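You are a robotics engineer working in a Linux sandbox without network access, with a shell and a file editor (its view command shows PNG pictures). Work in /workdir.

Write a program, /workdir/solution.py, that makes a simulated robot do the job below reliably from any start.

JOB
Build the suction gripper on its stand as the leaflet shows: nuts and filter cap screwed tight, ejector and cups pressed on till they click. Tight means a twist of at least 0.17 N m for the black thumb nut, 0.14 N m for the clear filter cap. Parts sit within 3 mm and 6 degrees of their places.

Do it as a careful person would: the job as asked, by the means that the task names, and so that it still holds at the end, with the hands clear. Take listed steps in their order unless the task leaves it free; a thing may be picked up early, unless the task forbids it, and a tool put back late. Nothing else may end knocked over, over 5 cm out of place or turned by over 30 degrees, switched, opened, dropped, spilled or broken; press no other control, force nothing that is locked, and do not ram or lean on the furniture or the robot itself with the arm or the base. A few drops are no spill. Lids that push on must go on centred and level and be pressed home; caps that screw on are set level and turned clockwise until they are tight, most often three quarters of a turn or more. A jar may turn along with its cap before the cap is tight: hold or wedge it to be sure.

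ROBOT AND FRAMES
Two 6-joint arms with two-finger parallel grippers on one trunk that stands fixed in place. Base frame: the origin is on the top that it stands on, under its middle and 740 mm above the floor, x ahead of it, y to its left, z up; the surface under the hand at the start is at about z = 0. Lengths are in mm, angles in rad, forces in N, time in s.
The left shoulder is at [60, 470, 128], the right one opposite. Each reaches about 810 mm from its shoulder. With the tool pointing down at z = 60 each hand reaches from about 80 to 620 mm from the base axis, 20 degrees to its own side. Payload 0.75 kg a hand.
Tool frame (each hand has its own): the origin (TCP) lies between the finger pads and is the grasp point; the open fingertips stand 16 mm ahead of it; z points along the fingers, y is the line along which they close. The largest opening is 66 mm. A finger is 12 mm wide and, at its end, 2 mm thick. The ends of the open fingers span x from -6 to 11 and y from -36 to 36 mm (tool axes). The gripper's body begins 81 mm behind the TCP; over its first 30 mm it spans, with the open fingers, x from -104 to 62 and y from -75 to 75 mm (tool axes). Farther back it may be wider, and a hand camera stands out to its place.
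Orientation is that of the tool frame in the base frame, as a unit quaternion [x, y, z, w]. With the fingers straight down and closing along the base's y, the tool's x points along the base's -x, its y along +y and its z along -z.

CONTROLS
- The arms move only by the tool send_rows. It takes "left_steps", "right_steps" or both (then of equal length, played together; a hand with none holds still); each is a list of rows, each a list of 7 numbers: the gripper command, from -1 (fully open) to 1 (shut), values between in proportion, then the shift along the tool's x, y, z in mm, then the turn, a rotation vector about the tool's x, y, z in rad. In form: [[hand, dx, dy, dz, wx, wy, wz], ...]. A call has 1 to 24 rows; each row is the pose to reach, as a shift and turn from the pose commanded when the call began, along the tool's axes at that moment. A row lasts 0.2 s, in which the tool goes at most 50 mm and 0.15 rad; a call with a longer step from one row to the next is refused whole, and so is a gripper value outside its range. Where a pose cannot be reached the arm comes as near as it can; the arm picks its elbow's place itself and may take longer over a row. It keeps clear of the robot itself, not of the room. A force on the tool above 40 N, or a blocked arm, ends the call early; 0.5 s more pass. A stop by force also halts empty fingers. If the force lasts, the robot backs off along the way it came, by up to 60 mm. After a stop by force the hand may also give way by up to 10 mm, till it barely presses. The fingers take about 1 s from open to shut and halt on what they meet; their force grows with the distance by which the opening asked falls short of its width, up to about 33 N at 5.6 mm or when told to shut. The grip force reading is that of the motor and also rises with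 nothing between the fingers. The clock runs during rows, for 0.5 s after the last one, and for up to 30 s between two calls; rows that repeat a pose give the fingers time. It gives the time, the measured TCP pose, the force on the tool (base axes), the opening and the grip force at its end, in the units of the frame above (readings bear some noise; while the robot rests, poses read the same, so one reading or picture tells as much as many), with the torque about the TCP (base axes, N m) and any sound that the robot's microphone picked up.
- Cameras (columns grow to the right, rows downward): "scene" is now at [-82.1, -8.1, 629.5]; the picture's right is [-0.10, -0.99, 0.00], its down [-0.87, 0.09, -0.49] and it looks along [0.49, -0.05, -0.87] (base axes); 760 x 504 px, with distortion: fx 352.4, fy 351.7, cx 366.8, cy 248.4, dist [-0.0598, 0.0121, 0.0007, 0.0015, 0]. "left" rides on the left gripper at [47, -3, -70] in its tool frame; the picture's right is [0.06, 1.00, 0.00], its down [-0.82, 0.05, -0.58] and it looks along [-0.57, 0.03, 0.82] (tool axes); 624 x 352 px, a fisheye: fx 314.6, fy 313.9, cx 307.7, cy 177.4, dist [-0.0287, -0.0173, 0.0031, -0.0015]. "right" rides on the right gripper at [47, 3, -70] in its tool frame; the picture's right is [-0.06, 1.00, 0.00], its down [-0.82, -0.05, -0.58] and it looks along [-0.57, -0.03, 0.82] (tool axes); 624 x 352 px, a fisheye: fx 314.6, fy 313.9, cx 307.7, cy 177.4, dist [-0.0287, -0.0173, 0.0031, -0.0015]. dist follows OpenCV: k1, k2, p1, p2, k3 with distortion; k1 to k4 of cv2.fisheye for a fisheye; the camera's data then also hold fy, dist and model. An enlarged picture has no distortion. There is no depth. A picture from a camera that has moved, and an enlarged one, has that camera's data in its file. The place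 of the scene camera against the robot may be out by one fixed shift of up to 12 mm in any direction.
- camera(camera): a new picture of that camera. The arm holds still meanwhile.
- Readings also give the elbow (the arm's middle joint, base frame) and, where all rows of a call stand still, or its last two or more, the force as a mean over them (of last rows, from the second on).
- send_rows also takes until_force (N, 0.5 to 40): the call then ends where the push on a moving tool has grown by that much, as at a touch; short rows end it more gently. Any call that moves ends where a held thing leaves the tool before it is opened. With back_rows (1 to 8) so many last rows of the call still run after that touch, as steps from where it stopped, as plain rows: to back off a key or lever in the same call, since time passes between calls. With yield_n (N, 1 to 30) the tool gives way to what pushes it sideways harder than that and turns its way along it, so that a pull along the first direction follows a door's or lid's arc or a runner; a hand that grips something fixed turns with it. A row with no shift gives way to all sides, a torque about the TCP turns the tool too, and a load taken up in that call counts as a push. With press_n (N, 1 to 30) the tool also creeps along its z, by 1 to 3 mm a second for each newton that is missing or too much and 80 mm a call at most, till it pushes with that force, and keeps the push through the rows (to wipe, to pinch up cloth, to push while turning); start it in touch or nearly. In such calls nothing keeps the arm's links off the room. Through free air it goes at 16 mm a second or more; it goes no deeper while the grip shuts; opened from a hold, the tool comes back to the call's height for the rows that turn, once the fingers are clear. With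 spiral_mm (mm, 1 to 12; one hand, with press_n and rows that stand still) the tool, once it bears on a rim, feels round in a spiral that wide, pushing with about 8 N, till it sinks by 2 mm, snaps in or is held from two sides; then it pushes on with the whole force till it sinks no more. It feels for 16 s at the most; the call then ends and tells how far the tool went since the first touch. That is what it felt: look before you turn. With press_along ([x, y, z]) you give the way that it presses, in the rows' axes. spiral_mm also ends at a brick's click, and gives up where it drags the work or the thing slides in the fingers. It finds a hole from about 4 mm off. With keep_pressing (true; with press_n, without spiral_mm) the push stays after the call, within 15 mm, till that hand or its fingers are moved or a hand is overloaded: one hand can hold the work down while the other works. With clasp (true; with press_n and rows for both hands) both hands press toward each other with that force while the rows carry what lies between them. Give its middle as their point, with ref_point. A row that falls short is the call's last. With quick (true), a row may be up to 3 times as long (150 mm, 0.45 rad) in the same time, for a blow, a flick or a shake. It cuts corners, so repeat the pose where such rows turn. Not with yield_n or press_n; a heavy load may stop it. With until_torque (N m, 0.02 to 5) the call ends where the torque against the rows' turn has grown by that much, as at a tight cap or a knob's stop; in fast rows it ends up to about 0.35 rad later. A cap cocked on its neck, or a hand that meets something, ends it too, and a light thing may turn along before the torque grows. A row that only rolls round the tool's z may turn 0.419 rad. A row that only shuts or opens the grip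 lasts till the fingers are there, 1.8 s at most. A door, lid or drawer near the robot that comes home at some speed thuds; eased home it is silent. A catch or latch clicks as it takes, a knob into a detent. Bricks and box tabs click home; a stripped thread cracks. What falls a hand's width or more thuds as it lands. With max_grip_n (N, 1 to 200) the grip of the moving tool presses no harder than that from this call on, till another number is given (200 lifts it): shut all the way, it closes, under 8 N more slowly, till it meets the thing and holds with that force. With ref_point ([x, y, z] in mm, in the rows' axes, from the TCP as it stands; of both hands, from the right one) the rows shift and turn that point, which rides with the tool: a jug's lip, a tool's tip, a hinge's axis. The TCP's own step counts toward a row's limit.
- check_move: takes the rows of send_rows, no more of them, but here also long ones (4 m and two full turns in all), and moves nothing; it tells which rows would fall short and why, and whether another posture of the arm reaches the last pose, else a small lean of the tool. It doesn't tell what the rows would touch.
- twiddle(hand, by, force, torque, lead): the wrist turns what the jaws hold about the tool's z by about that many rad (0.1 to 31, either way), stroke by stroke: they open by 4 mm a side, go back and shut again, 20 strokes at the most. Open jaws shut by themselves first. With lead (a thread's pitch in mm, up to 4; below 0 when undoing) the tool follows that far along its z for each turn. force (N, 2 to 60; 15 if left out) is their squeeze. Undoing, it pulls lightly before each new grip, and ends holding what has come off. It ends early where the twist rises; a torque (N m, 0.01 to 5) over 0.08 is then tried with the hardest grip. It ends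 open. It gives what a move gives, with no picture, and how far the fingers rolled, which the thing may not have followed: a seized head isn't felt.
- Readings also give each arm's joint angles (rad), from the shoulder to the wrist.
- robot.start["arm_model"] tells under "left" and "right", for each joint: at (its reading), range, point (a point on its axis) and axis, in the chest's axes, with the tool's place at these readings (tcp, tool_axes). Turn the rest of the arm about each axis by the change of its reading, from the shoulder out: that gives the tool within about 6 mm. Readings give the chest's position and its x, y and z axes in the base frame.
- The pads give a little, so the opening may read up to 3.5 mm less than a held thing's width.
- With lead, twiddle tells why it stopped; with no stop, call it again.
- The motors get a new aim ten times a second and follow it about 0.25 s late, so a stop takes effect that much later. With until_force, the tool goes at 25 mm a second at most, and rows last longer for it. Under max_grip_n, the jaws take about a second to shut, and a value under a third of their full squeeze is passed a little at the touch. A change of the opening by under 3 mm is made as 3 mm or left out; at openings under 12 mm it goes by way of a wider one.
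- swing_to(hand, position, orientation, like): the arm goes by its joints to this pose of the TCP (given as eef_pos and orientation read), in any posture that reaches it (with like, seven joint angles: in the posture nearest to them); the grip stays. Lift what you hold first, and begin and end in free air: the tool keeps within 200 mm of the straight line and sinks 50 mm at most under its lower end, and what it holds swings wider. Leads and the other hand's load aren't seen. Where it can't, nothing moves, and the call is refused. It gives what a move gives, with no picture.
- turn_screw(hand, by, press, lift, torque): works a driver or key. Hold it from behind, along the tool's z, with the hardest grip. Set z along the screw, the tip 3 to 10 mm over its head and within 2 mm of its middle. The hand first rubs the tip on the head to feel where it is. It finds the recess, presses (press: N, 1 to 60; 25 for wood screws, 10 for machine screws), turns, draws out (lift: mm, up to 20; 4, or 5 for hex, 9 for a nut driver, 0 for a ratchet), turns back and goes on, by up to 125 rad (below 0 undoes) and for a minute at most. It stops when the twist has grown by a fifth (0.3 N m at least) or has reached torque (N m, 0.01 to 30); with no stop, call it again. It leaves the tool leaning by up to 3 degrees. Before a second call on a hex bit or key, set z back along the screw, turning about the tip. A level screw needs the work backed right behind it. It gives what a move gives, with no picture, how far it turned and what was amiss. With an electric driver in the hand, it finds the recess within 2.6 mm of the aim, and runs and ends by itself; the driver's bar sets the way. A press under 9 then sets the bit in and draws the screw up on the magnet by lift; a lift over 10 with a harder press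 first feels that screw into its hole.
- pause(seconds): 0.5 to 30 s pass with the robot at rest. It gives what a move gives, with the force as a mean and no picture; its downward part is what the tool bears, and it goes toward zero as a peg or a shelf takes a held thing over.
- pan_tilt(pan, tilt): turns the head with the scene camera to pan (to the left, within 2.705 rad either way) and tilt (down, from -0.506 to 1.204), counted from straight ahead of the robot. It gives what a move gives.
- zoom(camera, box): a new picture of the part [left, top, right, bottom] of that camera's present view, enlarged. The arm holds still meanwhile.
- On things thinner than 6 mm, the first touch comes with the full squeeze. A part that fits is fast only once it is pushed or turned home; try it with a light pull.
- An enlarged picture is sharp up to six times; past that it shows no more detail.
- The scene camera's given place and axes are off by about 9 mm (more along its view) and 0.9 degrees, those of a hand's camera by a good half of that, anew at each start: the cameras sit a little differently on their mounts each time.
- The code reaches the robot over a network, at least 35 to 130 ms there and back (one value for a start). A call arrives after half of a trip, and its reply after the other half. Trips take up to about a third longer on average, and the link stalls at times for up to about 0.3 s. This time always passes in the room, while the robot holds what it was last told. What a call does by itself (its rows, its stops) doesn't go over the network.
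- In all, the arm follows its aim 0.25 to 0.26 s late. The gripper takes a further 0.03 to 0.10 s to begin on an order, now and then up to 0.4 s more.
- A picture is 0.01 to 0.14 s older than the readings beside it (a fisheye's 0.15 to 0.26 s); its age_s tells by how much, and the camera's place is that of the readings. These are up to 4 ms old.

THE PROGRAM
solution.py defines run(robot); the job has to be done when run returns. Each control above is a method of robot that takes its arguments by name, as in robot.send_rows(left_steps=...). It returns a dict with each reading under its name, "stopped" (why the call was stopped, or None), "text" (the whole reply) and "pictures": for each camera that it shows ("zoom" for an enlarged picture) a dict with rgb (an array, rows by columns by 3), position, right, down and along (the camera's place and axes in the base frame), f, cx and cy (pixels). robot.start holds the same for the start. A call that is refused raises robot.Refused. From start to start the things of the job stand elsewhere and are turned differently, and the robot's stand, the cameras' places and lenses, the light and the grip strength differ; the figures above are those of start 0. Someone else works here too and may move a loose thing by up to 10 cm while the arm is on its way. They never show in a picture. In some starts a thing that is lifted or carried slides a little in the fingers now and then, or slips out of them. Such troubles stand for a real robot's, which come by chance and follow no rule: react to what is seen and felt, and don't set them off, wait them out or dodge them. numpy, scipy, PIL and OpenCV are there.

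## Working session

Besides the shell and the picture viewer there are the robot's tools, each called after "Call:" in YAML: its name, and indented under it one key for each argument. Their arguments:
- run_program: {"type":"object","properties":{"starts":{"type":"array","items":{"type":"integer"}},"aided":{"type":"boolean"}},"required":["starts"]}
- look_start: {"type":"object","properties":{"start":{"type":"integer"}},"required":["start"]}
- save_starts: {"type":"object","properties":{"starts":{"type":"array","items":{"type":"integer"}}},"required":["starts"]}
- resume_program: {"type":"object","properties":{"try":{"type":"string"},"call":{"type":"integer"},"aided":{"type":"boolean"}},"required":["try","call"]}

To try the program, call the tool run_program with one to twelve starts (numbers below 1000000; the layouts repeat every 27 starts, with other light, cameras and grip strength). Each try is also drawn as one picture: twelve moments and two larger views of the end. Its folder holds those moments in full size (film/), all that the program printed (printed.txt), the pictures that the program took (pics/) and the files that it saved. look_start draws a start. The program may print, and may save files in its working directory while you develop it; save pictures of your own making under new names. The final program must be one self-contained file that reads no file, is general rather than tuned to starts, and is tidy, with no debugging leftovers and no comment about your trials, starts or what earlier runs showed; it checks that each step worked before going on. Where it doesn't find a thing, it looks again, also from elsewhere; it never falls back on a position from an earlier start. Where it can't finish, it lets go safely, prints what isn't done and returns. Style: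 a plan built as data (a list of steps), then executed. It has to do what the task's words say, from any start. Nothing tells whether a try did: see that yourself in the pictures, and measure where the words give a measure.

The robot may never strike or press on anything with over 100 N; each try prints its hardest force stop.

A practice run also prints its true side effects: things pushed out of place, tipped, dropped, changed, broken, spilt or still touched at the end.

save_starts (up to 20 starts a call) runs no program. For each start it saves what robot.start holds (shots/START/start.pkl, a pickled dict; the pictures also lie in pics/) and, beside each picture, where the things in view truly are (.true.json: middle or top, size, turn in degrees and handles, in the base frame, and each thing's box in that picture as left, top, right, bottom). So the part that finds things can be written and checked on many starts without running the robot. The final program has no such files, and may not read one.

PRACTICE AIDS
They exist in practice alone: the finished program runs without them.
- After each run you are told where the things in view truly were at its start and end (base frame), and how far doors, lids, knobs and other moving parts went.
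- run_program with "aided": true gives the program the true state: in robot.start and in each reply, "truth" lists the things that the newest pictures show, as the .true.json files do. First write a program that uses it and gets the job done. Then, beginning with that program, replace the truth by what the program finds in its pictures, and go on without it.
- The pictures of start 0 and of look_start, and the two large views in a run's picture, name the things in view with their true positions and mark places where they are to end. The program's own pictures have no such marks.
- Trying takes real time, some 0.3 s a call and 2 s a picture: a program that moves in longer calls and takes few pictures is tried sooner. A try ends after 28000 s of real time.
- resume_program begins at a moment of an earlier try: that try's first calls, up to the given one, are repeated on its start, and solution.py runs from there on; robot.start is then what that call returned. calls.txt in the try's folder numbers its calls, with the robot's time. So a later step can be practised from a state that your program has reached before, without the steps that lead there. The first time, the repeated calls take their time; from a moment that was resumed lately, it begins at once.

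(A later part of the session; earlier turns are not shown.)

```bash
cd /workdir; cat src/00_head.py src/10_geometry.py src/20_solids.py
```

```text
"""Builds the suction gripper on its stand, as its leaflet shows.

The head camera surveys the bench and the hand cameras correct the arms' readings. Each part is found by fitting
its drawing to the pictures, stood up if it lies, measured in the fingers, lined up by sight and then pushed or
screwed home. PLAN, at the end, lists the steps; each is checked before the next one begins.
"""
import collections
import contextlib
import functools
import itertools

import cv2
import numpy as np
from scipy.linalg import block_diag
from scipy.spatial import ConvexHull
from scipy.spatial.transform import Rotation

DEGREE = np.pi / 180
# ---------------------------------------------------------------- rigid motions

UP = np.array([0.0, 0.0, 1.0])


def rot(vector):
    return cv2.Rodrigues(np.asarray(vector, float))[0]


def rot_x(angle):
    return rot([angle, 0.0, 0.0])


def rot_y(angle):
    return rot([0.0, angle, 0.0])


def rot_z(angle):
    return rot([0.0, 0.0, angle])


def turn_of(matrix):
    return Rotation.from_matrix(matrix[:3, :3]).as_rotvec()


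def frame(turn=None, place=(0.0, 0.0, 0.0)):
    pose = np.eye(4)
    if turn is not None:
        pose[:3, :3] = turn
    pose[:3, 3] = place
    return pose


def shift(x=0.0, y=0.0, z=0.0):
    return frame(None, (x, y, z))


def raised(poses, height):
    return shift(z=height) @ poses


def inverse(pose):
    return frame(pose[:3, :3].T, -pose[:3, :3].T @ pose[:3, 3])


def apply(pose, points):
    return np.asarray(points, float) @ pose[:3, :3].T + pose[:3, 3]


def nudged(pose, step):
    """The pose after a small shift and turn along its own axes."""
    return pose @ frame(rot(step[3:]), step[:3])


def offset(pose, origin):
    """Shift and turn from origin to pose, along the axes of origin."""
    relative = inverse(origin) @ pose
    return np.r_[relative[:3, 3], turn_of(relative)]


def gap(pose, origin):
    """Shift and turn from origin to pose, along the base's axes."""
    return np.r_[pose[:3, 3] - origin[:3, 3], turn_of(pose[:3, :3] @ origin[:3, :3].T)]


def unit(vectors):
    vectors = np.asarray(vectors, float)
    return vectors / np.maximum(np.linalg.norm(vectors, axis=-1, keepdims=True), 1e-9)


def norm(vector):
    return float(np.linalg.norm(vector))


def wrap(angle):
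    return (angle + np.pi) % (2 * np.pi) - np.pi


def angle_between(a, b):
    return float(np.arccos(np.clip(unit(a) @ unit(b), -1, 1)))


def swing(a, b):
    """The shortest turn that takes direction a to direction b."""
    axis = np.cross(a, b)
    if norm(axis) < 1e-9:
        axis = np.cross(a, [0.6, 0.8, 0.01])
    return rot(unit(axis) * angle_between(a, b))


def heading(vector):
    return float(np.arctan2(vector[1], vector[0]))
# ---------------------------------------------------------------- solids and their edges

PAINTS = ("plain", "red", "yellow", "blue", "pink", "dark", "light", "grey")


class Prism:
    """A convex solid, given by its corners."""

    def __init__(self, corners, paint="plain"):
        self.paint = PAINTS.index(paint)
        self.corners = np.array(corners, float)
        hull = ConvexHull(self.corners)
        planes = hull.equations
        self.planes = planes[np.unique(planes.round(3), axis=0, return_index=True)[1]]
        self.faces, self.lines = self.corners[hull.simplices], []
        for face, neighbours in enumerate(hull.neighbors):
            for other in neighbours[neighbours > face]:
                if planes[face, :3] @ planes[other, :3] < 0.97:
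                    a, b = np.intersect1d(hull.simplices[face], hull.simplices[other])
                    self.lines.append((self.corners[a], self.corners[b], planes[face], planes[other]))

    def edges(self, eye, step):
        for a, b, one, other in self.lines:
            facing = [plane[:3] @ eye + plane[3] > 0 for plane in (one, other)]
            if any(facing):
                yield line_edge(a, b, unit(one[:3] + other[:3]), step, 0 if all(facing) else self.paint)

    def hides(self, points, rays):
        height = points @ self.planes[:, :3].T + self.planes[:, 3]
        rate = rays @ self.planes[:, :3].T
        cut = -height / np.where(np.abs(rate) < 1e-9, 1e-9, rate)
        enter = np.where(rate <= -1e-9, cut, 0).max(1)
        return np.maximum(enter, 0) < np.where(rate > -1e-9, cut, 1).min(1)

    def skin(self, step):
        patches = []
        for face in self.faces:
            sides = np.linalg.norm(np.roll(face, 1, 0) - np.roll(face, -1, 0), axis=1)
            corner, a, b = np.roll(face, -sides.argmax(), 0)
            u, v = np.meshgrid(*[np.linspace(0, 1, int(norm(end - corner) / step) + 2) for end in (a, b)])
            inside = u + v < 1.001
            patches.append(corner + np.outer(u[inside], a - corner) + np.outer(v[inside], b - corner))
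        return np.unique(np.vstack(patches).round(2), axis=0)


def block(x, y, z, paint="plain"):
    return Prism([(a, b, c) for a in x for b in y for c in z], paint)


class Lathe:
    """A solid of revolution about an upright axis; its outline is a rising list of (radius, height)."""

    def __init__(self, outline, paint="plain", at=(0.0, 0.0)):
        self.paint = PAINTS.index(paint)
        self.outline = np.array(outline, float)
        self.at = np.r_[at, 0.0]
        low, high = self.outline[:-1], self.outline[1:]
        rising = high[:, 1] - low[:, 1] > 1e-3
        self.low, self.high = low[rising], high[rising]
        self.slope = (self.high[:, 0] - self.low[:, 0]) / (self.high[:, 1] - self.low[:, 1])
        along = unit(high - low)
        self.normals = np.vstack([[0, -1], np.c_[along[:, 1], -along[:, 0]], [0, 1]])

    def edges(self, eye, step):
        eye = eye - self.at
        for (radius, z), below, above in zip(self.outline, self.normals, self.normals[1:]):
            if below @ above < 0.9:
                points, tangents, radial = circle(radius, z, step)
                sight = eye - points
                facing = [(radial * sight).sum(1) * n[0] + sight[:, 2] * n[1] > 0 for n in (below, above)]
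                out = unit(below + above)
                seen = facing[0] | facing[1]
                paint = np.where(facing[0] & facing[1], 0, self.paint)
                yield points[seen] + self.at, tangents[seen], (radial * out[0] + UP * out[1])[seen], paint[seen]
        away, bearing = max(np.hypot(eye[0], eye[1]), 1e-6), heading(eye)
        for low, high, slope in zip(self.low, self.high, self.slope):
            cosine = (low[0] + slope * (eye[2] - low[1])) / away
            if abs(cosine) < 1:
                for side in (-1, 1):
                    angle = bearing + side * np.arccos(cosine)
                    radial = np.array([np.cos(angle), np.sin(angle), 0.0])
                    a, b = (self.at + radial * r + UP * z for r, z in (low, high))
                    yield line_edge(a, b, unit(radial - UP * slope), step, self.paint)

    def hides(self, points, rays):
        points = points - self.at
        climb = np.where(np.abs(rays[:, 2:]) < 1e-6, 1e-6, rays[:, 2:])
        a, b = (self.low[:, 1] - points[:, 2:]) / climb, (self.high[:, 1] - points[:, 2:]) / climb
        first, last = np.maximum(np.minimum(a, b), 0), np.minimum(np.maximum(a, b), 1)
        radius, growth = self.low[:, 0] + self.slope * (points[:, 2:] - self.low[:, 1]), self.slope * climb
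        square = (rays[:, :2] ** 2).sum(1)[:, None] - growth ** 2
        linear = (rays[:, :2] * points[:, :2]).sum(1)[:, None] - radius * growth
        fixed = (points[:, :2] ** 2).sum(1)[:, None] - radius ** 2
        nearest = np.clip(-linear / np.maximum(square, 1e-9), first, last)
        least = np.min([square * t * t + 2 * linear * t + fixed for t in (first, last, nearest)], 0)
        return ((least < 0) & (first < last)).any(1)

    def skin(self, step):
        rings = []
        closed = np.vstack([[0.5, self.outline[0, 1]], self.outline, [0.5, self.outline[-1, 1]]])
        for a, b in zip(closed, closed[1:]):
            for share in np.linspace(0, 1, int(norm(b - a) / step) + 1, endpoint=False):
                rings.append(circle(*(a + share * (b - a)), step)[0])
        return np.vstack(rings) + self.at


class Opening:
    """The rim of a round hole or a square pocket in a level face."""

    def __init__(self, at, size, paint="plain", facing=1):
        self.at, self.size, self.paint, self.facing = np.array(at, float), size, PAINTS.index(paint), facing

    def edges(self, eye, step):
        if (eye[2] - self.at[2]) * self.facing < 0.15 * norm(eye - self.at):
            return
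        lift = UP * self.facing * 0.3
        if np.isscalar(self.size):
            points, tangents, radial = circle(self.size, 0.0, step / 1.5)
            yield points + self.at, tangents, unit(lift - radial), np.full(len(points), self.paint)
        else:
            corners = np.array([[1, 1, 0], [-1, 1, 0], [-1, -1, 0], [1, -1, 0]]) * np.r_[self.size, 0]
            for a, b in zip(corners, np.roll(corners, -1, 0)):
                yield line_edge(a + self.at, b + self.at, unit(lift - unit(a + b)), step, self.paint)


def circle(radius, z, step):
    angles = np.linspace(0, 2 * np.pi, max(8, int(2 * np.pi * radius / step)), endpoint=False)
    radial = np.c_[np.cos(angles), np.sin(angles), np.zeros(len(angles))]
    return radial * radius + UP * z, np.c_[-radial[:, 1], radial[:, 0], radial[:, 2]], radial


def line_edge(a, b, out, step, paint):
    count = max(1, int(norm(b - a) / step))
    shares = (np.arange(count)[:, None] + 0.5) / count
    return a + shares * (b - a), np.tile(unit(b - a), (count, 1)), np.tile(out, (count, 1)), np.full(count, paint)


class Shape:
    """A rigid thing made of solids and openings; its rough solids take up room, but their edges aren't sought."""

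    def __init__(self, *pieces, rough=(), spacing=2.5):
        self.pieces = pieces
        self.solids = [piece for piece in (*pieces, *rough) if not isinstance(piece, Opening)]
        self.skin = np.vstack([solid.skin(spacing) for solid in self.solids])
        self.dots = np.vstack([solid.skin(2.5 * spacing) for solid in self.solids])
        self.low, self.high = self.skin.min(0), self.skin.max(0)
        self.middle = (self.low + self.high) / 2
        self.radius = float(np.linalg.norm(self.skin - self.middle, axis=1).max())

    def edges(self, eye, step):
        """Points, tangents, outward directions and paints of the edges that face the eye."""
        found = [edge for piece in self.pieces for edge in piece.edges(eye, step)]
        return [np.concatenate(column) for column in zip(*found)]

    def hides(self, points, eye):
        rays = eye - points
        share = np.clip(((self.middle - points) * rays).sum(1) / (rays ** 2).sum(1), 0, 1)
        near = np.linalg.norm(points + share[:, None] * rays - self.middle, axis=1) < self.radius + 1
        hidden = np.zeros(len(points), bool)
        if near.any():
            hidden[near] = np.any([solid.hides(points[near], rays[near]) for solid in self.solids], 0)
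        return hidden


class Body:
    """A shape at a pose."""

    def __init__(self, shape, pose):
        self.shape, self.pose = shape, pose

    @property
    def middle(self):
        return apply(self.pose, self.shape.middle)

    @property
    def skin(self):
        return apply(self.pose, self.shape.skin)
```

```bash
cd /workdir; cat src/25_drawings.py src/30_views.py
```

```text
# ---------------------------------------------------------------- drawings (mm; z is up as built)

PIN_PLACES = ((-43.0, 0.0), (81.0, -20.0))
STUD_PLACES = ((-104.0, 0.0), (18.0, 0.0))
PLUNGER_PLACES = ((-68.0, 16.0), (-18.0, 16.0), (-68.0, -16.0), (-18.0, -16.0))
BOSS_PLACE, POCKET_PLACE = (101.0, 0.0), (59.0, 5.0)
STAND_TOP = 28.0

STAND = Shape(
    block((-108, 107), (-45, 45), (0, 10.6), "grey"),
    block((-93, -23), (-24, 24), (10.6, 27), "light"),
    block((47, 97), (-27, 24), (10.6, 27), "light"),
    block((-130.6, 130.2), (-13, 13), (0, 2.3), "grey"),
    *[Lathe([(3, 27), (3, 40.2), (1.3, 43)], at=place) for place in PIN_PLACES])
MANIFOLD = Shape(
    block((-121, 121), (-28, 28), (0, 20), "blue"),
    Lathe([(12, 20), (12, 27), (11, 28), (3, 28), (3, 37.5), (1.6, 40)], at=BOSS_PLACE),
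    *[Lathe([(7, 20), (7, 23), (3, 23), (3, 44), (2, 46)], at=place) for place in STUD_PLACES],
    *[Opening((*place, 20), 5.35) for place in PLUNGER_PLACES],
    *[Opening((*place, 20), 3.5) for place in PIN_PLACES],
    Opening((*POCKET_PLACE, 20), (5.4, 12.4)))
KEEPER = Shape(
    block((-74, 74), (-26, 26), (0, 8), "light"),
    *[Opening((x, y, 8), 5.5) for x in (-25, 25) for y in (-16, 16)],
    *[Opening((x, 0, 8), 3.5) for x in (-61, 61)])
KEEPER_REST = Shape(block((-60, 60), (-17, 17), (0, 12), "pink"))
LONG_TRAY = Shape(
    block((-120, 120), (-30, 30), (0, 14), "pink"),
    Opening((-2, 0, 14), 8.0), Opening((100, 5, 14), (6.0, 13.0)))
WIDE_TRAY = Shape(
    block((-95, 95), (-45, 45), (0, 18), "pink"),
    *[Opening((x, y, 18), radius) for x in (-69, -23, 23, 69) for y, radius in ((24, 8.0), (-24, 5.7))])
PLUNGER = Shape(
    Lathe([(4.2, 0), (5, 1), (5, 12), (8, 12), (8, 15), (5, 15), (5, 29)], "yellow"),
    Lathe([(4.8, 29), (4.8, 42)]),
    Lathe([(5, 42), (5, 44.5), (3, 46), (3, 52.7), (1.6, 55)], "yellow"))
NUT = Shape(Lathe([(7, 0), (7, 5), (11.8, 5), (11.8, 14.7)], "dark"),
            Opening((0, 0, 14.7), 3.2), Opening((0, 0, 0), 4.0, facing=-1))
FILTER = Shape(Lathe([(7, 0), (7, 22)], "grey"), Opening((0, 0, 22), 3.5), Opening((0, 0, 0), 3.5, facing=-1))
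CAP = Shape(Lathe([(16.3, 0), (16.3, 13.4)], "dark"), Lathe([(15.9, 13.4), (15.9, 34.3)], "grey"),
            Opening((0, 0, 0), 12.5, facing=-1), rough=[Lathe([(12, 34), (12, 36)])])
CUP = Shape(Lathe([(7, 0), (7, 11), (10.5, 14), (8.1, 17), (10.5, 20), (8.1, 22.5), (11, 27)], "red"),
            Opening((0, 0, 0), 3.2, facing=-1))
EJECTOR = Shape(
    block((-9, 9), (-20, 20), (8, 37), "grey"), block((-5, 5), (-7, 17), (0, 8), "dark"),
    Lathe([(6.9, 37), (6.9, 55.5)], "yellow", at=(0, 9.7)),
    Lathe([(5.2, 37), (5.2, 44), (4.3, 44), (4.3, 53)], at=(0, -10.7)),
    Lathe([(4.6, 53), (4.6, 56)], "blue", at=(0, -10.7)))
LEAFLET = Shape(Prism([(x, y, z) for x in (-210, 210) for y, z in ((0, 0), (146, 265), (193, 0))], "grey"), spacing=3)
ARM_BASE = Shape(
    Prism([(a * x, b * y, z) for x, y in ((101.6, 42.1), (42.1, 101.6))
           for a in (-1, 1) for b in (-1, 1) for z in (0, 7.5)], "dark"),
    block((-140, -60), (-55.3, 55.3), (0, 7.5), "dark"),
    rough=[Lathe([(68, 7), (68, 128)]), block((-200, -62), (-47, 47), (0, 70))], spacing=3)
ARM_GUARD = Shape(Lathe([(116, 0), (116, 70)]), spacing=3)
MAST = Shape(
    Lathe([(54, 0), (54, 12)], at=(4, 0)), block((-42, 46), (-42, 42), (0, 70)),
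    Prism([(x, y, z) for x, z in ((-40, 70), (30, 70), (-125, 420), (-60, 420)) for y in (-24, 24)]), spacing=3)


@functools.cache
def hand_shape(opening):
    """A hand in its tool frame, with its fingers so many mm apart."""
    blade = [(x, y, z) for z, xs, ys in ((16, (-1.6, 8.5), (0, 1.5)), (-25, (-16.5, 16.5), (4.3, 19.3)))
             for x in xs for y in ys]
    root = [(x, y, z) for z, half, outer in ((-24, 16.5, 20), (-38, 24, 29), (-81, 30, 29))
            for x in (-half, half) for y in (4.5, outer)]
    blades, roots = ([Prism([(x, side * (y + opening / 2), z) for x, y, z in corners], "dark") for side in (-1, 1)]
                     for corners in (blade, root))
    spur = Prism([(x, y, z) for x, z in ((-102, -96), (-64, -114), (-73, -134), (-111, -117)) for y in (-21, 21)])
    palm = [block((-28, 28), (-66, 66), (-105, -81)), block((-32, 32), (-32, 32), (-200, -105)), spur]
    return Shape(*blades, rough=[*roots, *palm], spacing=16)


@functools.cache
def hand_points(opening):
    """Points on the fingers' blades, and on the rest of the hand with its camera."""
    solids = [*hand_shape(opening).solids, block((32, 62), (-14, 14), (-105, -62))]
    return [np.vstack([solid.skin(step) for solid in group]) for group, step in ((solids[:2], 5), (solids[2:], 18))]
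# ---------------------------------------------------------------- pictures and model fitting

BENCH_COLOUR = np.array([135.0, 152.0, 141.0])
FAINTEST_EDGE = 0.09
DRAWS = np.vstack([np.zeros(6), np.random.default_rng(0).normal(size=(3000, 6))])


def neutral(warm, cool):
    return [(0.055 + 0.6 * warm + 0.4 * cool) / 0.06, (0.13 - warm) / 0.1, (cool + 0.2) / 0.1, (0.25 - cool) / 0.1]


# Each test takes log(red / green), log(blue / green) and the log of the brightness against the bench's.
PAINT_TESTS = {
    "red": lambda warm, cool, level: [(warm - 2 * cool - 0.6) / 0.35, (warm - 0.42) / 0.2],
    "yellow": lambda warm, cool, level: [(-0.33 - cool) / 0.25, (0.45 - warm) / 0.2, (warm + 0.08) / 0.1],
    "blue": lambda warm, cool, level: [(cool - warm - 0.4) / 0.3],
    "pink": lambda warm, cool, level: [(warm - 0.12) / 0.12, (cool + 0.02) / 0.06, (0.65 - warm) / 0.2],
    "dark": lambda warm, cool, level: [(-0.66 - level) / 0.4, (0.2 - np.abs(warm)) / 0.15, (0.2 - np.abs(cool)) / 0.15],
    "light": lambda warm, cool, level: [(level + 0.2) / 0.3, *neutral(warm, cool)],
    "grey": lambda warm, cool, level: neutral(warm, cool),
    "bench": lambda warm, cool, level: [-neutral(warm, cool)[0], (0.08 - cool) / 0.1, (cool + 0.3) / 0.1],
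}


class View:
    """An enlarged (pinhole) picture, with the pose of its camera in the base frame and what rides with it."""

    def __init__(self, picture, pose, balance=(1.0, 1.0, 1.0)):
        self.rgb = picture["rgb"].astype(np.float32) * np.float32(balance)
        self.f, self.centre = picture["f"], np.array([picture["cx"], picture["cy"]])
        self.size = np.array(self.rgb.shape[1::-1])
        self.pose, self.riders = pose, []
        self.tone = cv2.GaussianBlur(np.sqrt(self.rgb + 4), (0, 0), 0.8)
        self.maps = {}

    @property
    def covers(self):
        return [Body(rider.shape, self.pose @ rider.pose) for rider in self.riders]

    def white_balance(self):
        """The gains that give the bench top its usual colour."""
        r, g, b = colours = np.log(self.rgb[::3, ::3].reshape(-1, 3).T + 6)
        green = (g - 0.6 * r - 0.4 * b > 0.04) & (b - r < 0.35) & (g > 4.2)
        return BENCH_COLOUR / (np.exp(np.median(colours[:, green], 1)) - 6) if green.mean() > 0.05 else np.ones(3)

    def project(self, points):
        local = apply(inverse(self.pose), points)
        return local[..., :2] / np.maximum(local[..., 2:], 1e-3) * self.f + self.centre

    def rays(self, pixels):
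        flat = (np.asarray(pixels, float) - self.centre) / self.f
        return np.concatenate([flat, np.ones_like(flat[..., :1])], -1) @ self.pose[:3, :3].T

    def on_level(self, pixels, z):
        rays = self.rays(pixels)
        return self.pose[:3, 3] + rays * (z - self.pose[2, 3]) / np.minimum(rays[..., 2:], -1e-3)

    def scale(self, point):
        """Pixels per mm at this point."""
        return self.f / max(apply(inverse(self.pose), point)[2], 20.0)

    def holds(self, pixels, margin=3):
        return ((pixels > margin) & (pixels < self.size - 1 - margin)).all(-1)

    def behind(self, points, body, depth=0.0):
        """Which points the body hides, if they lay deeper by so much along their lines of sight."""
        back, eye = inverse(body.pose), self.pose[:3, 3]
        return body.shape.hides(apply(back, points + depth * unit(points - eye)), apply(back, eye))

    def share_seen(self, body, others):
        """How much of the body lies in the picture, with nothing known in front of it."""
        points = apply(body.pose, body.shape.dots)
        seen = self.holds(self.project(points))
        for other in (*others, *self.covers):
            if other is not body and seen.any():
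                seen &= ~self.behind(points, other, -2.0)
        return seen.mean()

    def paint(self, name):
        """How much each pixel looks like this paint, from 0 to 1."""
        if "colour" not in self.maps:
            r, g, b = cv2.split(np.log(cv2.GaussianBlur(self.rgb, (0, 0), 1.0) + 6))
            self.maps["colour"] = r - g, b - g, (r + g + b) / 3 - np.log(BENCH_COLOUR.mean() + 6)
        if name not in self.maps:
            self.maps[name] = np.clip(np.minimum.reduce(PAINT_TESTS[name](*self.maps["colour"])) + 0.5, 0, 1)
        return self.maps[name]

    def grain(self, blur):
        """The direction (as a doubled angle) and clarity of the edges round each pixel."""
        blur = 1.5 ** round(np.log(max(blur, 1)) / np.log(1.5))
        if "grain" not in self.maps:
            gx, gy = (cv2.Sobel(self.tone, cv2.CV_32F, a, 1 - a, scale=1 / 8) for a in (1, 0))
            xx, yy, xy = (cv2.transform(a * b, np.ones((1, 3))) for a, b in ((gx, gx), (gy, gy), (gx, gy)))
            self.maps["grain"] = np.dstack([xx - yy, 2 * xy]) / (xx + yy + 0.15 ** 2)[..., None]
        if blur not in self.maps:
            self.maps[blur] = cv2.GaussianBlur(self.maps["grain"], (0, 0), blur) * max(1, blur / 2)
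        return self.maps[blur]

    def edges(self, body, others=(), step=6.0):
        """The body's edges that this view should show: local points, pixels, outward normals, paints."""
        local_eye = apply(inverse(body.pose), self.pose[:3, 3])
        spacing = max(step / self.scale(body.middle), body.shape.radius / 90)
        points, tangents, outs, paints = body.shape.edges(local_eye, spacing)
        world = apply(body.pose, points)
        pixels = self.project(world)
        keep = np.flatnonzero(self.holds(pixels))
        keep = keep[~body.shape.hides((points + 0.25 * outs)[keep], local_eye)]
        lifted = apply(body.pose, points + 0.25 * outs)
        for other in (*others, *self.covers):
            if other is not body and len(keep):
                keep = keep[~self.behind(lifted[keep], other)]
        along = self.project(world[keep] + 0.1 * tangents[keep] @ body.pose[:3, :3].T) - pixels[keep]
        normals = unit(along[:, ::-1] * [1, -1])
        outward = ((self.project(lifted[keep]) - pixels[keep]) * normals).sum(1)
        return points[keep], pixels[keep], normals * np.where(outward < 0, -1, 1)[:, None], paints[keep]

    def sample(self, image, pixels):
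        return cv2.remap(image, pixels.astype(np.float32), None, cv2.INTER_LINEAR, borderMode=cv2.BORDER_REPLICATE)

    def steps_across(self, pixels, normals, reach):
        """The three clearest steps in tone along each normal: their offsets and strengths."""
        offsets = np.arange(-reach - 2, reach + 3.0)
        line = pixels[:, None] + offsets[:, None] * normals[:, None]
        aside = (normals[:, ::-1] * [1, -1])[:, None] * 1.3
        tones = sum(self.sample(self.tone, line + k * aside) for k in (-1, 0, 1)) / 3
        slope = np.linalg.norm(tones[:, 2:] - tones[:, :-2], axis=2) / 2
        before, middle, after = slope[:, :-2], slope[:, 1:-1], slope[:, 2:]
        peaks = np.where((middle >= before) & (middle > after), middle, 0)
        place = offsets[2:-2] + 0.5 * (before - after) / np.minimum(before - 2 * middle + after, -1e-6)
        best = np.argsort(-peaks, 1)[:, :3]
        strength = np.take_along_axis(peaks, best, 1)
        strength[(strength < FAINTEST_EDGE) | (strength < 0.25 * strength[:, :1])] = 0
        return np.take_along_axis(place, best, 1), strength


class Sketch:
    """The edges that one picture shows of a body, pinned to its shape, by which it can be followed."""

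    def __init__(self, view, body):
        points, pixels, normals, _ = view.edges(body, step=3.0)
        places, strengths = view.steps_across(pixels, normals, 3) if len(points) else np.zeros((2, 0, 1))
        relative, clear = inverse(view.pose) @ body.pose, strengths[:, 0] > 0.2
        outs, tangents = (np.c_[flat, 0 * points[:, 0]] @ relative[:3, :3] for flat in (normals, normals[:, ::-1] * [1, -1]))
        points = points + outs * places[:, :1] * apply(relative, points)[:, 2:] / view.f
        self.marks = points[clear], tangents[clear], outs[clear], np.zeros(clear.sum(), int)
        self.middle, self.radius = body.shape.middle, body.shape.radius
        self.score = max(score(view, Body(self, body.pose)), 0.2)

    def edges(self, eye, step):
        return self.marks

    @staticmethod
    def hides(points, eye):
        return np.zeros(len(points), bool)


def stiffness(spread):
    """Information matrix of independent spreads (mm, mm, mm, degrees, degrees, degrees)."""
    return np.diag(1 / (np.array(spread, float) * [1, 1, 1, DEGREE, DEGREE, DEGREE]) ** 2)


def fit(views, bodies, free, others=(), reaches=(10, 5, 3), anchors=None):
    """Move the free bodies and views until the bodies' edges lie on the edges in the pictures.

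    free maps a body or view to the information matrix, along its own axes, that ties it to its anchor, or else
    to its present pose. Returns the joint information matrix.
    """
    movers = list(free)
    anchors = [(anchors or {}).get(mover, mover.pose) for mover in movers]
    prior = block_diag(*free.values())
    information = prior
    for reach in reaches:
        marks = []
        for view in views:
            for body in bodies:
                points, pixels, normals, _ = view.edges(body, (*bodies, *others))
                if len(points):
                    places, strengths = view.steps_across(pixels, normals, reach)
                    levels = (pixels * normals).sum(1)[:, None] + places
                    marks.append((view, body, points, normals, levels, strengths))
        for width in np.geomspace(reach * 1.3, max(reach * 0.45, 1.4), 5):
            information = prior.copy()
            pull = prior @ np.concatenate([offset(m.pose, a) for m, a in zip(movers, anchors)])
            for view, body, points, normals, levels, strengths in marks:
                relative = inverse(view.pose) @ body.pose
                local = apply(relative, points)
                flat = local[:, :2] / local[:, 2:]
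                misses = ((flat * view.f + view.centre) * normals).sum(1)[:, None] - levels
                trust = np.clip(1 - (misses / width) ** 2, 0, 1) ** 2 * np.minimum(strengths / 0.35, 1)
                pick = trust.argmax(1)[:, None]
                miss, weight = (np.take_along_axis(v, pick, 1)[:, 0] for v in (misses, trust))
                slope = np.c_[normals, -(normals * flat).sum(1)] * view.f / local[:, 2:]
                rows = np.zeros((len(points), 6 * len(movers)))
                if body in free:
                    own, k = slope @ relative[:3, :3], 6 * movers.index(body)
                    rows[:, k:k + 6] = np.c_[own, np.cross(points, own)]
                if view in free:
                    k = 6 * movers.index(view)
                    rows[:, k:k + 6] = -np.c_[slope, np.cross(local, slope)]
                weight = weight / (0.35 * width) ** 2 * min(1, 80 / max(weight.sum(), 1))
                information += rows.T @ (rows * weight[:, None])
                pull += rows.T @ (miss * weight)
            step = -np.linalg.solve(information, pull)
            for k, mover in enumerate(movers):
                mover.pose = nudged(mover.pose, step[6 * k:6 * k + 6])
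    return information


def camera_pose(picture):
    axes = np.c_[picture["right"], picture["down"], picture["along"]]
    return frame(Rotation.from_matrix(axes).as_matrix(), picture["position"])


def stitched(pictures):
    """One picture made of enlargements from a camera that stood still."""
    f = np.mean([picture["f"] for picture in pictures])
    spans = np.array([(np.array([(0, 0), p["rgb"].shape[1::-1]]) - [p["cx"], p["cy"]]) * f / p["f"] for p in pictures])
    low = spans[:, 0].min(0)
    width, height = (spans[:, 1].max(0) - low).astype(int)
    canvas = np.zeros((height, width, 3), np.uint8)
    for picture, (corner, _) in zip(pictures, spans):
        placing = np.c_[np.eye(2) * f / picture["f"], corner - low]
        cv2.warpAffine(picture["rgb"], placing, (width, height), canvas, cv2.INTER_LINEAR, cv2.BORDER_TRANSPARENT)
    return dict(pictures[0], rgb=canvas, f=f, cx=-low[0], cy=-low[1])


def agreement(view, bodies, moves, blur, others=()):
    """For each rigid move of the bodies, how well their edges and paints agree with the picture (1 is perfect)."""
    marks = [view.edges(body, (*bodies, *others)) for body in bodies]
    points = np.vstack([apply(body.pose, mark[0]) for body, mark in zip(bodies, marks)])
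    normals, paints = (np.concatenate([mark[k] for mark in marks]) for k in (2, 3))
    if len(points) < 4:
        return np.zeros(len(moves))
    seen = (inverse(view.pose) @ moves).astype(np.float32)
    local = points.astype(np.float32) @ seen[:, :3, :3].transpose(0, 2, 1) + seen[:, None, :3, 3]
    pixels = local[..., :2] / np.maximum(local[..., 2:], 1) * np.float32(view.f) + view.centre.astype(np.float32)
    weights = np.c_[normals[:, 0] ** 2 - normals[:, 1] ** 2, 2 * normals[:, 0] * normals[:, 1]].astype(np.float32)
    lines = (np.einsum("mpk,pk->mp", view.sample(view.grain(blur), pixels), weights) * view.holds(pixels)).sum(1)
    contrast = 0
    for paint in set(paints) - {0}:
        edge, out = pixels[:, paints == paint], normals[paints == paint].astype(np.float32) * (1.5 + blur)
        inside, outside = (view.sample(view.paint(PAINTS[paint]), edge + way * out) for way in (-1, 1))
        contrast = contrast + (inside - 0.7 * outside).sum(1)
    return 0.6 * lines / (len(points) + 6) + 0.5 * contrast / ((paints > 0).sum() + 4)


def score(view, body, others=()):
    return float(agreement(view, [body], np.eye(4)[None], np.clip(0.5 * view.scale(body.middle), 1, 1.5), others)[0])


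def shifts(reach, step):
    """Moves that cover a level disc."""
    marks = np.arange(-round(reach / step), round(reach / step) + 1) * step
    return np.array([shift(x, y) for x in marks for y in marks if np.hypot(x, y) <= reach + step / 2])


def tied(body, spread, axes=np.eye(3)):
    """The information matrix for a body whose middle may shift and turn by these spreads along the given axes."""
    turn = axes.T @ body.pose[:3, :3]
    lever = np.cross(np.eye(3), body.shape.middle).T
    motion = np.block([[turn, turn @ lever], [0 * turn, turn]])
    return motion.T @ stiffness(spread) @ motion


def locate(view, bodies, mover, information, others=(), loose=()):
    """Find the pose of the mover, which is the view or the one body, within the spread that its information allows.

    Loose bodies may give a little meanwhile. Returns the bodies' agreement there, and the information then.
    """
    start, root = mover.pose, np.linalg.cholesky(np.linalg.inv(information))
    middles = np.array([body.middle for body in bodies])
    depth = max(np.linalg.norm(middles - view.pose[:3, 3], axis=1).min(), 80)
    lever = depth if mover is view else mover.shape.radius
    spread = np.linalg.norm(root * np.repeat([1, lever], 3)[:, None]) * view.f / depth / 1.5
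    best, share = np.zeros(6), 1.3
    while share * spread > 2.5:
        draws = best + share * DRAWS[:3000 if share > 1 and spread > 10 else 900]
        steps = draws @ root.T
        nudges = np.tile(np.eye(4), (len(steps), 1, 1))
        nudges[:, :3, :3], nudges[:, :3, 3] = Rotation.from_rotvec(steps[:, 3:]).as_matrix(), steps[:, :3]
        moves = mover.pose @ np.linalg.inv(start @ nudges) if mover is view else start @ nudges @ inverse(mover.pose)
        scores = agreement(view, bodies, moves, np.clip(share * spread / 4, 1.5, 8), others)
        choice = (scores - 0.003 * (draws ** 2).sum(1)).argmax()
        best, mover.pose, share = draws[choice], start @ nudges[choice], share * 0.42
    kept = {body: body.pose for body in loose}
    free = {mover: information} | {body: tied(body, (0.8, 0.8, 0.2, 0.05, 0.05, 0.25)) for body in loose}
    known = fit([view], bodies, free, others, (6, 4, 2), {mover: start})
    result = float(agreement(view, bodies, np.eye(4)[None], 1.5, others)[0])
    for body, pose in kept.items():
        body.pose = pose
    return result, np.linalg.inv(np.linalg.inv(known)[:6, :6])


def pursue(view, body, spreads, axes, others, enough):
    """Fit a body that is about where it is thought to be, within ever wider spreads till its score is enough."""
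    start, tries = body.pose, []
    for spread in spreads:
        body.pose = start
        result, _ = locate(view, [body], body, tied(body, spread, axes), others)
        tries.append((result - 0.08 * enough * len(tries), result, body.pose))
        if result > enough:
            break
    _, result, body.pose = max(tries, key=lambda entry: entry[0])
    _DEV['tries'] = [round(t[1], 2) for t in tries]  #DEV
    return result
```

```bash
cd /workdir; cat src/35_things.py
```

```text
# ---------------------------------------------------------------- kinds of things, and finding them

ROUND = 24
POOR_SCORE, FAIR_SCORE, GOOD_SCORE = 0.34, 0.45, 0.58
BACKBOARD = 130
SOFT_GRIP, FULL_GRIP = 10, 200


class Kind:
    """A kind of thing: its shape, the patch of paint that gives it away, and the ways it rests on a level top."""

    def __init__(self, name, shape, paint, patch, mark, count=1, rests=(np.eye(3),), rare=(), folds=1, lift=0):
        self.name, self.shape, self.count, self.folds, self.lift = name, shape, count, folds, lift
        self.paint, self.patch, self.mark = paint, np.array(patch), np.array(mark, float)
        self.small, self.squeeze = shape.radius < 50, SOFT_GRIP if name == "cup" else FULL_GRIP
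        self.rests, self.rare = ([self.resting(turn) for turn in turns] for turns in (rests, rare))
        self.leaning = (5, 5, 6, *[min(350 / shape.radius, 12)] * 3)

    def resting(self, turn):
        """The pose with this turn that has its lowest point at z = 0 and its middle over the origin."""
        middle = turn @ self.shape.middle
        return frame(turn, (-middle[0], -middle[1], -(self.shape.skin @ turn[2]).min()))

    def turned(self, rest, step):
        """The rest in all the headings that can be told apart."""
        folds = self.folds if abs(rest[2, 2]) > 0.99 else 1
        return [frame(rot_z(yaw * DEGREE)) @ rest for yaw in np.arange(0, 360 / folds, step)]

    def like(self, pose, other):
        """Of the poses that look the same as this one, the nearest to the other."""
        turn = pose[:3, :3].T @ other[:3, :3]
        spin, step = np.arctan2(turn[1, 0] - turn[0, 1], turn[0, 0] + turn[1, 1]), 2 * np.pi / self.folds
        return pose @ frame(rot_z(spin if self.folds == ROUND else round(spin / step) * step))

    def squared(self, pose):
        """A pose that looks the same; a round thing's y axis is made level."""
        side = np.cross(UP, pose[:3, 2]) if abs(pose[2, 2]) < 0.995 else np.array([0.0, 1.0, 0.0])
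        return self.like(pose, frame(swing(pose[:3, 1], unit(side)) @ pose[:3, :3])) if self.folds == ROUND else pose


def tipped(*degrees):
    return [rot_x(angle * DEGREE) for angle in degrees]


KINDS = {kind.name: kind for kind in (
    Kind("leaflet", LEAFLET, "grey", (420, 40), (0, 20, 0)),
    Kind("manifold", MANIFOLD, "blue", (242, 62), (0, 0, 12), rare=tipped(0)),
    Kind("stand", STAND, "grey", (215, 94), (0, 0, 7)),
    Kind("wide tray", WIDE_TRAY, "pink", (192, 98), (0, 0, 10)),
    Kind("long tray", LONG_TRAY, "pink", (242, 66), (0, 0, 8)),
    Kind("keeper", KEEPER, "light", (148, 52), (0, 0, 8), rare=tipped(0), folds=2, lift=12),
    Kind("ejector", EJECTOR, "yellow", (14, 14), (0, 9.7, 47), 1,
         [rot_y(np.pi / 2), rot_y(-np.pi / 2), np.eye(3)], tipped(90, -90)),
    Kind("cup", CUP, "red", (20, 20), (0, 0, 15), 4, tipped(0, 88, 180), tipped(60, 120), ROUND),
    Kind("plunger", PLUNGER, "yellow", (14, 14), (0, 0, 15), 4, tipped(0), tipped(30, 55, 78, 98), ROUND),
    Kind("cap", CAP, "grey", (32, 32), (0, 0, 20), 1, tipped(0), tipped(92, 180), ROUND),
    Kind("nut", NUT, "dark", (20, 20), (0, 0, 10), 2, tipped(0, 90, 180), tipped(45), ROUND),
    Kind("filter", FILTER, "light", (14, 14), (0, 0, 17), 1, tipped(0), tipped(90), ROUND))}


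class Thing(Body):
    def __init__(self, kind, pose):
        super().__init__(kind.shape, pose)
        self.kind, self.origin, self.score, self.fitted, self.lost = kind, pose, 0.0, False, False


class Relief:
    """The height of what stands on the bench, cell by cell."""

    CELL, CORNER, SIZE = 2.0, np.array([-260.0, -760.0]), (540, 760)

    def __init__(self, bodies):
        heights = np.zeros(self.SIZE, np.float32)
        for body in bodies:
            skin = body.skin
            np.maximum.at(heights, self.cells(skin), skin[:, 2].astype(np.float32))
        self.widened = {0: cv2.morphologyEx(heights, cv2.MORPH_CLOSE, np.ones((3, 3), np.uint8))}

    def cells(self, points):
        cells = ((points[..., :2] - self.CORNER) / self.CELL + 0.5).astype(int)
        return tuple(np.clip(cells[..., k], 0, size - 1) for k, size in enumerate(self.SIZE))

    def grown(self, margin):
        """The greatest height within the margin of each cell; a margin below 0 gives the least."""
        if margin not in self.widened:
            size = 2 * round(abs(margin) / self.CELL) + 1
            disc = cv2.getStructuringElement(cv2.MORPH_ELLIPSE if size < 30 else cv2.MORPH_RECT, (size, size))
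            self.widened[margin] = (cv2.dilate if margin > 0 else cv2.erode)(self.widened[0], disc)
        return self.widened[margin]

    def at(self, points, margin=0):
        return self.grown(margin)[self.cells(points)]


def level_grid(middle, reach, cell):
    marks = np.arange(-reach, reach + cell / 2, cell)
    return np.stack(np.meshgrid(marks + middle[0], marks + middle[1], middle[2:], indexing="ij"), -1)[:, :, 0]


def patches(view, kind, middle, reach):
    """Where the picture shows a patch of the kind's paint and size: points and headings, the clearest first."""
    cell = 2.0 if kind.small else 4.0
    grid = level_grid((*middle[:2], kind.mark[2] + kind.lift), reach, cell)
    pixels = view.project(grid)
    paint = view.sample(view.paint(kind.paint), pixels) * view.holds(pixels)
    inner, outer = (tuple(((kind.patch[::-1] + rim) / cell / 2).astype(int) * 2 + 1) for rim in (-2, 6 * cell))
    share, size, found = np.prod(inner) / np.prod(outer), len(grid), []
    for yaw in (0,) if kind.small else range(0, 180, 3):
        turning = cv2.getRotationMatrix2D(((size - 1) / 2,) * 2, -yaw, 1)
        turned = cv2.warpAffine(paint, turning, (size, size))
        inside = cv2.blur(turned, inner)
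        contrast = inside - 0.85 * (cv2.blur(turned, outer) - share * inside) / (1 - share)
        peaks = (contrast > 0.22) & (contrast >= cv2.dilate(contrast, np.ones((9, 9))))
        for row, column in np.argwhere(peaks):
            point = grid[size // 2, size // 2] + rot_z(yaw * DEGREE) @ (grid[row, column] - grid[size // 2, size // 2])
            found.append((contrast[row, column], point, yaw * DEGREE))
    return [(point, yaw) for _, point, yaw in sorted(found, key=lambda entry: -entry[0])]


class Bench:
    """Everything known about the bench and what stands on it."""

    def __init__(self):
        self.fixtures = [Body(ARM_BASE, shift(*shoulder[:2])) for shoulder in SHOULDERS.values()]
        self.fixtures.append(Body(MAST, np.eye(4)))
        self.things, self.low, self.high = [], Relief.CORNER, np.array([800.0, 750.0])

    def bodies(self, without=()):
        return [body for body in self.fixtures + self.things if body not in without]

    def named(self, name):
        return [thing for thing in self.things if thing.kind.name == name]

    def loose(self, name):
        return [thing for thing in self.named(name) if not thing.fitted]

    def landmarks(self):
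        return [thing for thing in self.things if not thing.kind.small and thing.kind.name != "leaflet"]

    def relief(self, without=()):
        """The relief of all that is known and of the room that the arms keep clear, with a wall and a backboard."""
        relief = Relief(self.bodies(without) + [Body(ARM_GUARD, base.pose) for base in self.fixtures[:2]])
        far, right = relief.cells(np.array([self.high[0], self.low[1]]))
        relief.widened[0][far:], relief.widened[0][:, :right] = BACKBOARD, 2000
        return relief

    def trace(self, view):
        """Take the edges of the bench top from a picture of all of it."""
        grid = level_grid((300, 0, 0), 760, 4)
        pixels = view.project(grid)
        green = (view.sample(view.paint("bench"), pixels) > 0.6) & view.holds(pixels)
        green = cv2.morphologyEx(green.astype(np.uint8), cv2.MORPH_OPEN, np.ones((7, 7), np.uint8))
        _, labels, sizes, _ = cv2.connectedComponentsWithStats(cv2.dilate(green, np.ones((25, 25), np.uint8)))
        top = grid[(green > 0) & (labels == 1 + sizes[1:, cv2.CC_STAT_AREA].argmax())][:, :2]
        self.low, self.high = top.min(0), top.max(0)

    def inset(self, points):
        """How far points lie inside the bench's edges."""
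        return np.minimum(points[..., :2] - self.low, self.high - points[..., :2]).min(-1)

    def candidates(self, view, kind, known, middle=(280, 0), reach=680, rare=False):
        """Things of this kind that the picture may show among the known bodies, each with its score."""
        slabs = [body for body in known if isinstance(body, Thing) and not body.kind.small]
        ground = Relief(slabs)
        tops = {round(body.pose[2, 3] + solid.corners[:, 2].max()) for body in slabs
                for solid in body.shape.solids if isinstance(solid, Prism)}
        levels = sorted(top for top in tops | {0} if top < 70) if kind.small or rare else [kind.lift]
        screens = [body for body in (*known, *view.covers) if body not in slabs or body.kind.name == "leaflet"]
        found, tried, wanted = [], [], kind.count - sum(body in known for body in self.named(kind.name))
        for point, yaw in patches(view, kind, middle, reach):
            if len(tried) > (24 if kind.small else 8) or sum(thing.score > GOOD_SCORE for thing in found) >= wanted:
                break
            if (self.inset(point) < (3 if kind.small else 50) or any(norm(point - other) < 0.6 * kind.patch[1] for other in tried)
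                    or any(view.behind(point[None], body, 40 * kind.small)[0] for body in screens)):
                continue
            tried.append(point)
            near = [body for body in known if norm(body.middle - point) < body.shape.radius + kind.shape.radius + 90]
            guesses = []
            for rest, level in itertools.product(kind.rare if rare else kind.rests, levels):
                mark = view.on_level(view.project(point), level + apply(rest, kind.mark)[2])
                if (kind.small or rare) and not ground.at(mark, -14) - 2 < level < ground.at(mark, 14) + 2:
                    continue
                turns = kind.turned(rest, 300 / kind.shape.radius) if kind.small else [frame(rot_z(yaw + a)) for a in (0, np.pi)]
                poses = [shift(*(mark - apply(turn, kind.mark))) @ turn for turn in turns]
                guesses.append(self.best_guess(view, kind, poses, near))
                guesses[-1].score -= self.misfit(guesses[-1], ground) / 2
            guesses = [guess for guess in sorted(guesses, key=lambda guess: -guess.score)[:4] if guess.score > 0.27]
            for thing in guesses:
                lift, lean = (kind.shape.radius / 14, 8) if rare else (0.05, 0.05)
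                fit([view], [thing], {thing: tied(thing, (4, 4, lift, lean, lean, 10))}, near, (7, 4, 2))
                thing.score = score(view, thing, near) - 0.05 * rare - self.misfit(thing, ground)
            if guesses:
                found.append(max(guesses, key=lambda guess: guess.score))
                screens += [found[-1]] * (found[-1].score > GOOD_SCORE)
        return found

    @staticmethod
    def best_guess(view, kind, poses, near):
        scale, step = view.scale(poses[0][:3, 3]), 2.0 if kind.small else 3.0
        moves, best = shifts(8 * step, step), Thing(kind, poses[0])
        for pose in poses:
            scores = agreement(view, [Body(kind.shape, pose)], moves, 0.6 * step * scale, near)
            if scores.max() > best.score:
                best.pose, best.score = moves[scores.argmax()] @ pose, scores.max()
        return best

    @staticmethod
    def misfit(thing, ground):
        """A penalty for sinking into what is known, or for floating beside it."""
        skin = thing.skin
        sunk = (ground.at(skin, -2) - skin[:, 2]).max()
        afloat = skin[:, 2].min() - ground.at(thing.middle, 4) if thing.kind.small else 0
        return float(np.clip(max(sunk, afloat) - 2.5, 0, 6) * 0.04)

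    def lacks(self, kind):
        return len(self.named(kind.name)) < kind.count

    def add_best(self, view, candidates):
        """Take in the best candidates that don't overlap what is there, up to each kind's count."""
        for thing in sorted(candidates, key=lambda candidate: -candidate.score):
            peers = [other for other in self.things if other.kind.small == thing.kind.small]
            taken = any(overlap(view, thing, other) or other.fitted and overlap(view, other, thing) for other in peers)
            if thing.score > FAIR_SCORE and self.lacks(thing.kind) and not taken:
                self.things.append(thing)

    def add_hinted(self, view, hints):
        """Take in the best of these guesses at a missing thing, if the picture bears it out."""
        known = self.bodies()
        things = [Thing(hint.kind, hint.pose) for hint in hints
                  if self.lacks(hint.kind) and view.share_seen(hint, known) > 0.3]
        for thing in things:
            thing.score = pursue(view, thing, [(1.5, 1.5, 3, 1, 1, 1), thing.kind.leaning], np.eye(3), known, 0.8)
        self.things += sorted((thing for thing in things if thing.score > FAIR_SCORE), key=lambda t: t.score)[-1:]

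    def find(self, view, kinds, **region):
        """Take in the missing things of these kinds that the picture shows; large ones first, rare rests last."""
        groups = [[kind] for kind in kinds if not kind.small] + [[kind for kind in kinds if kind.small]]
        for group, rare in itertools.product(groups, (False, True)):
            self.add_best(view, [thing for kind in group if self.lacks(kind)
                                 for thing in self.candidates(view, kind, self.bodies(), rare=rare, **region)])

    def update(self, view, hints):
        """Drop the loose things that are gone from their places, and find them again."""
        self.things = [thing for thing in self.things if not thing.lost]
        known = self.bodies()
        self.things = [thing for thing in self.things
                       if thing.fitted or score(view, thing, known) > GOOD_SCORE or view.share_seen(thing, known) < 0.4]
        self.add_hinted(view, hints)
        self.find(view, KINDS.values())


def overlap(view, thing, other):
    """Whether the picture shows the thing's mark, or most of it, in the same place as the other."""
    shared = view.behind(apply(thing.pose, np.vstack([thing.kind.mark, thing.shape.dots])), other, 80)
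    return shared[0] or shared.mean() > 0.5
```

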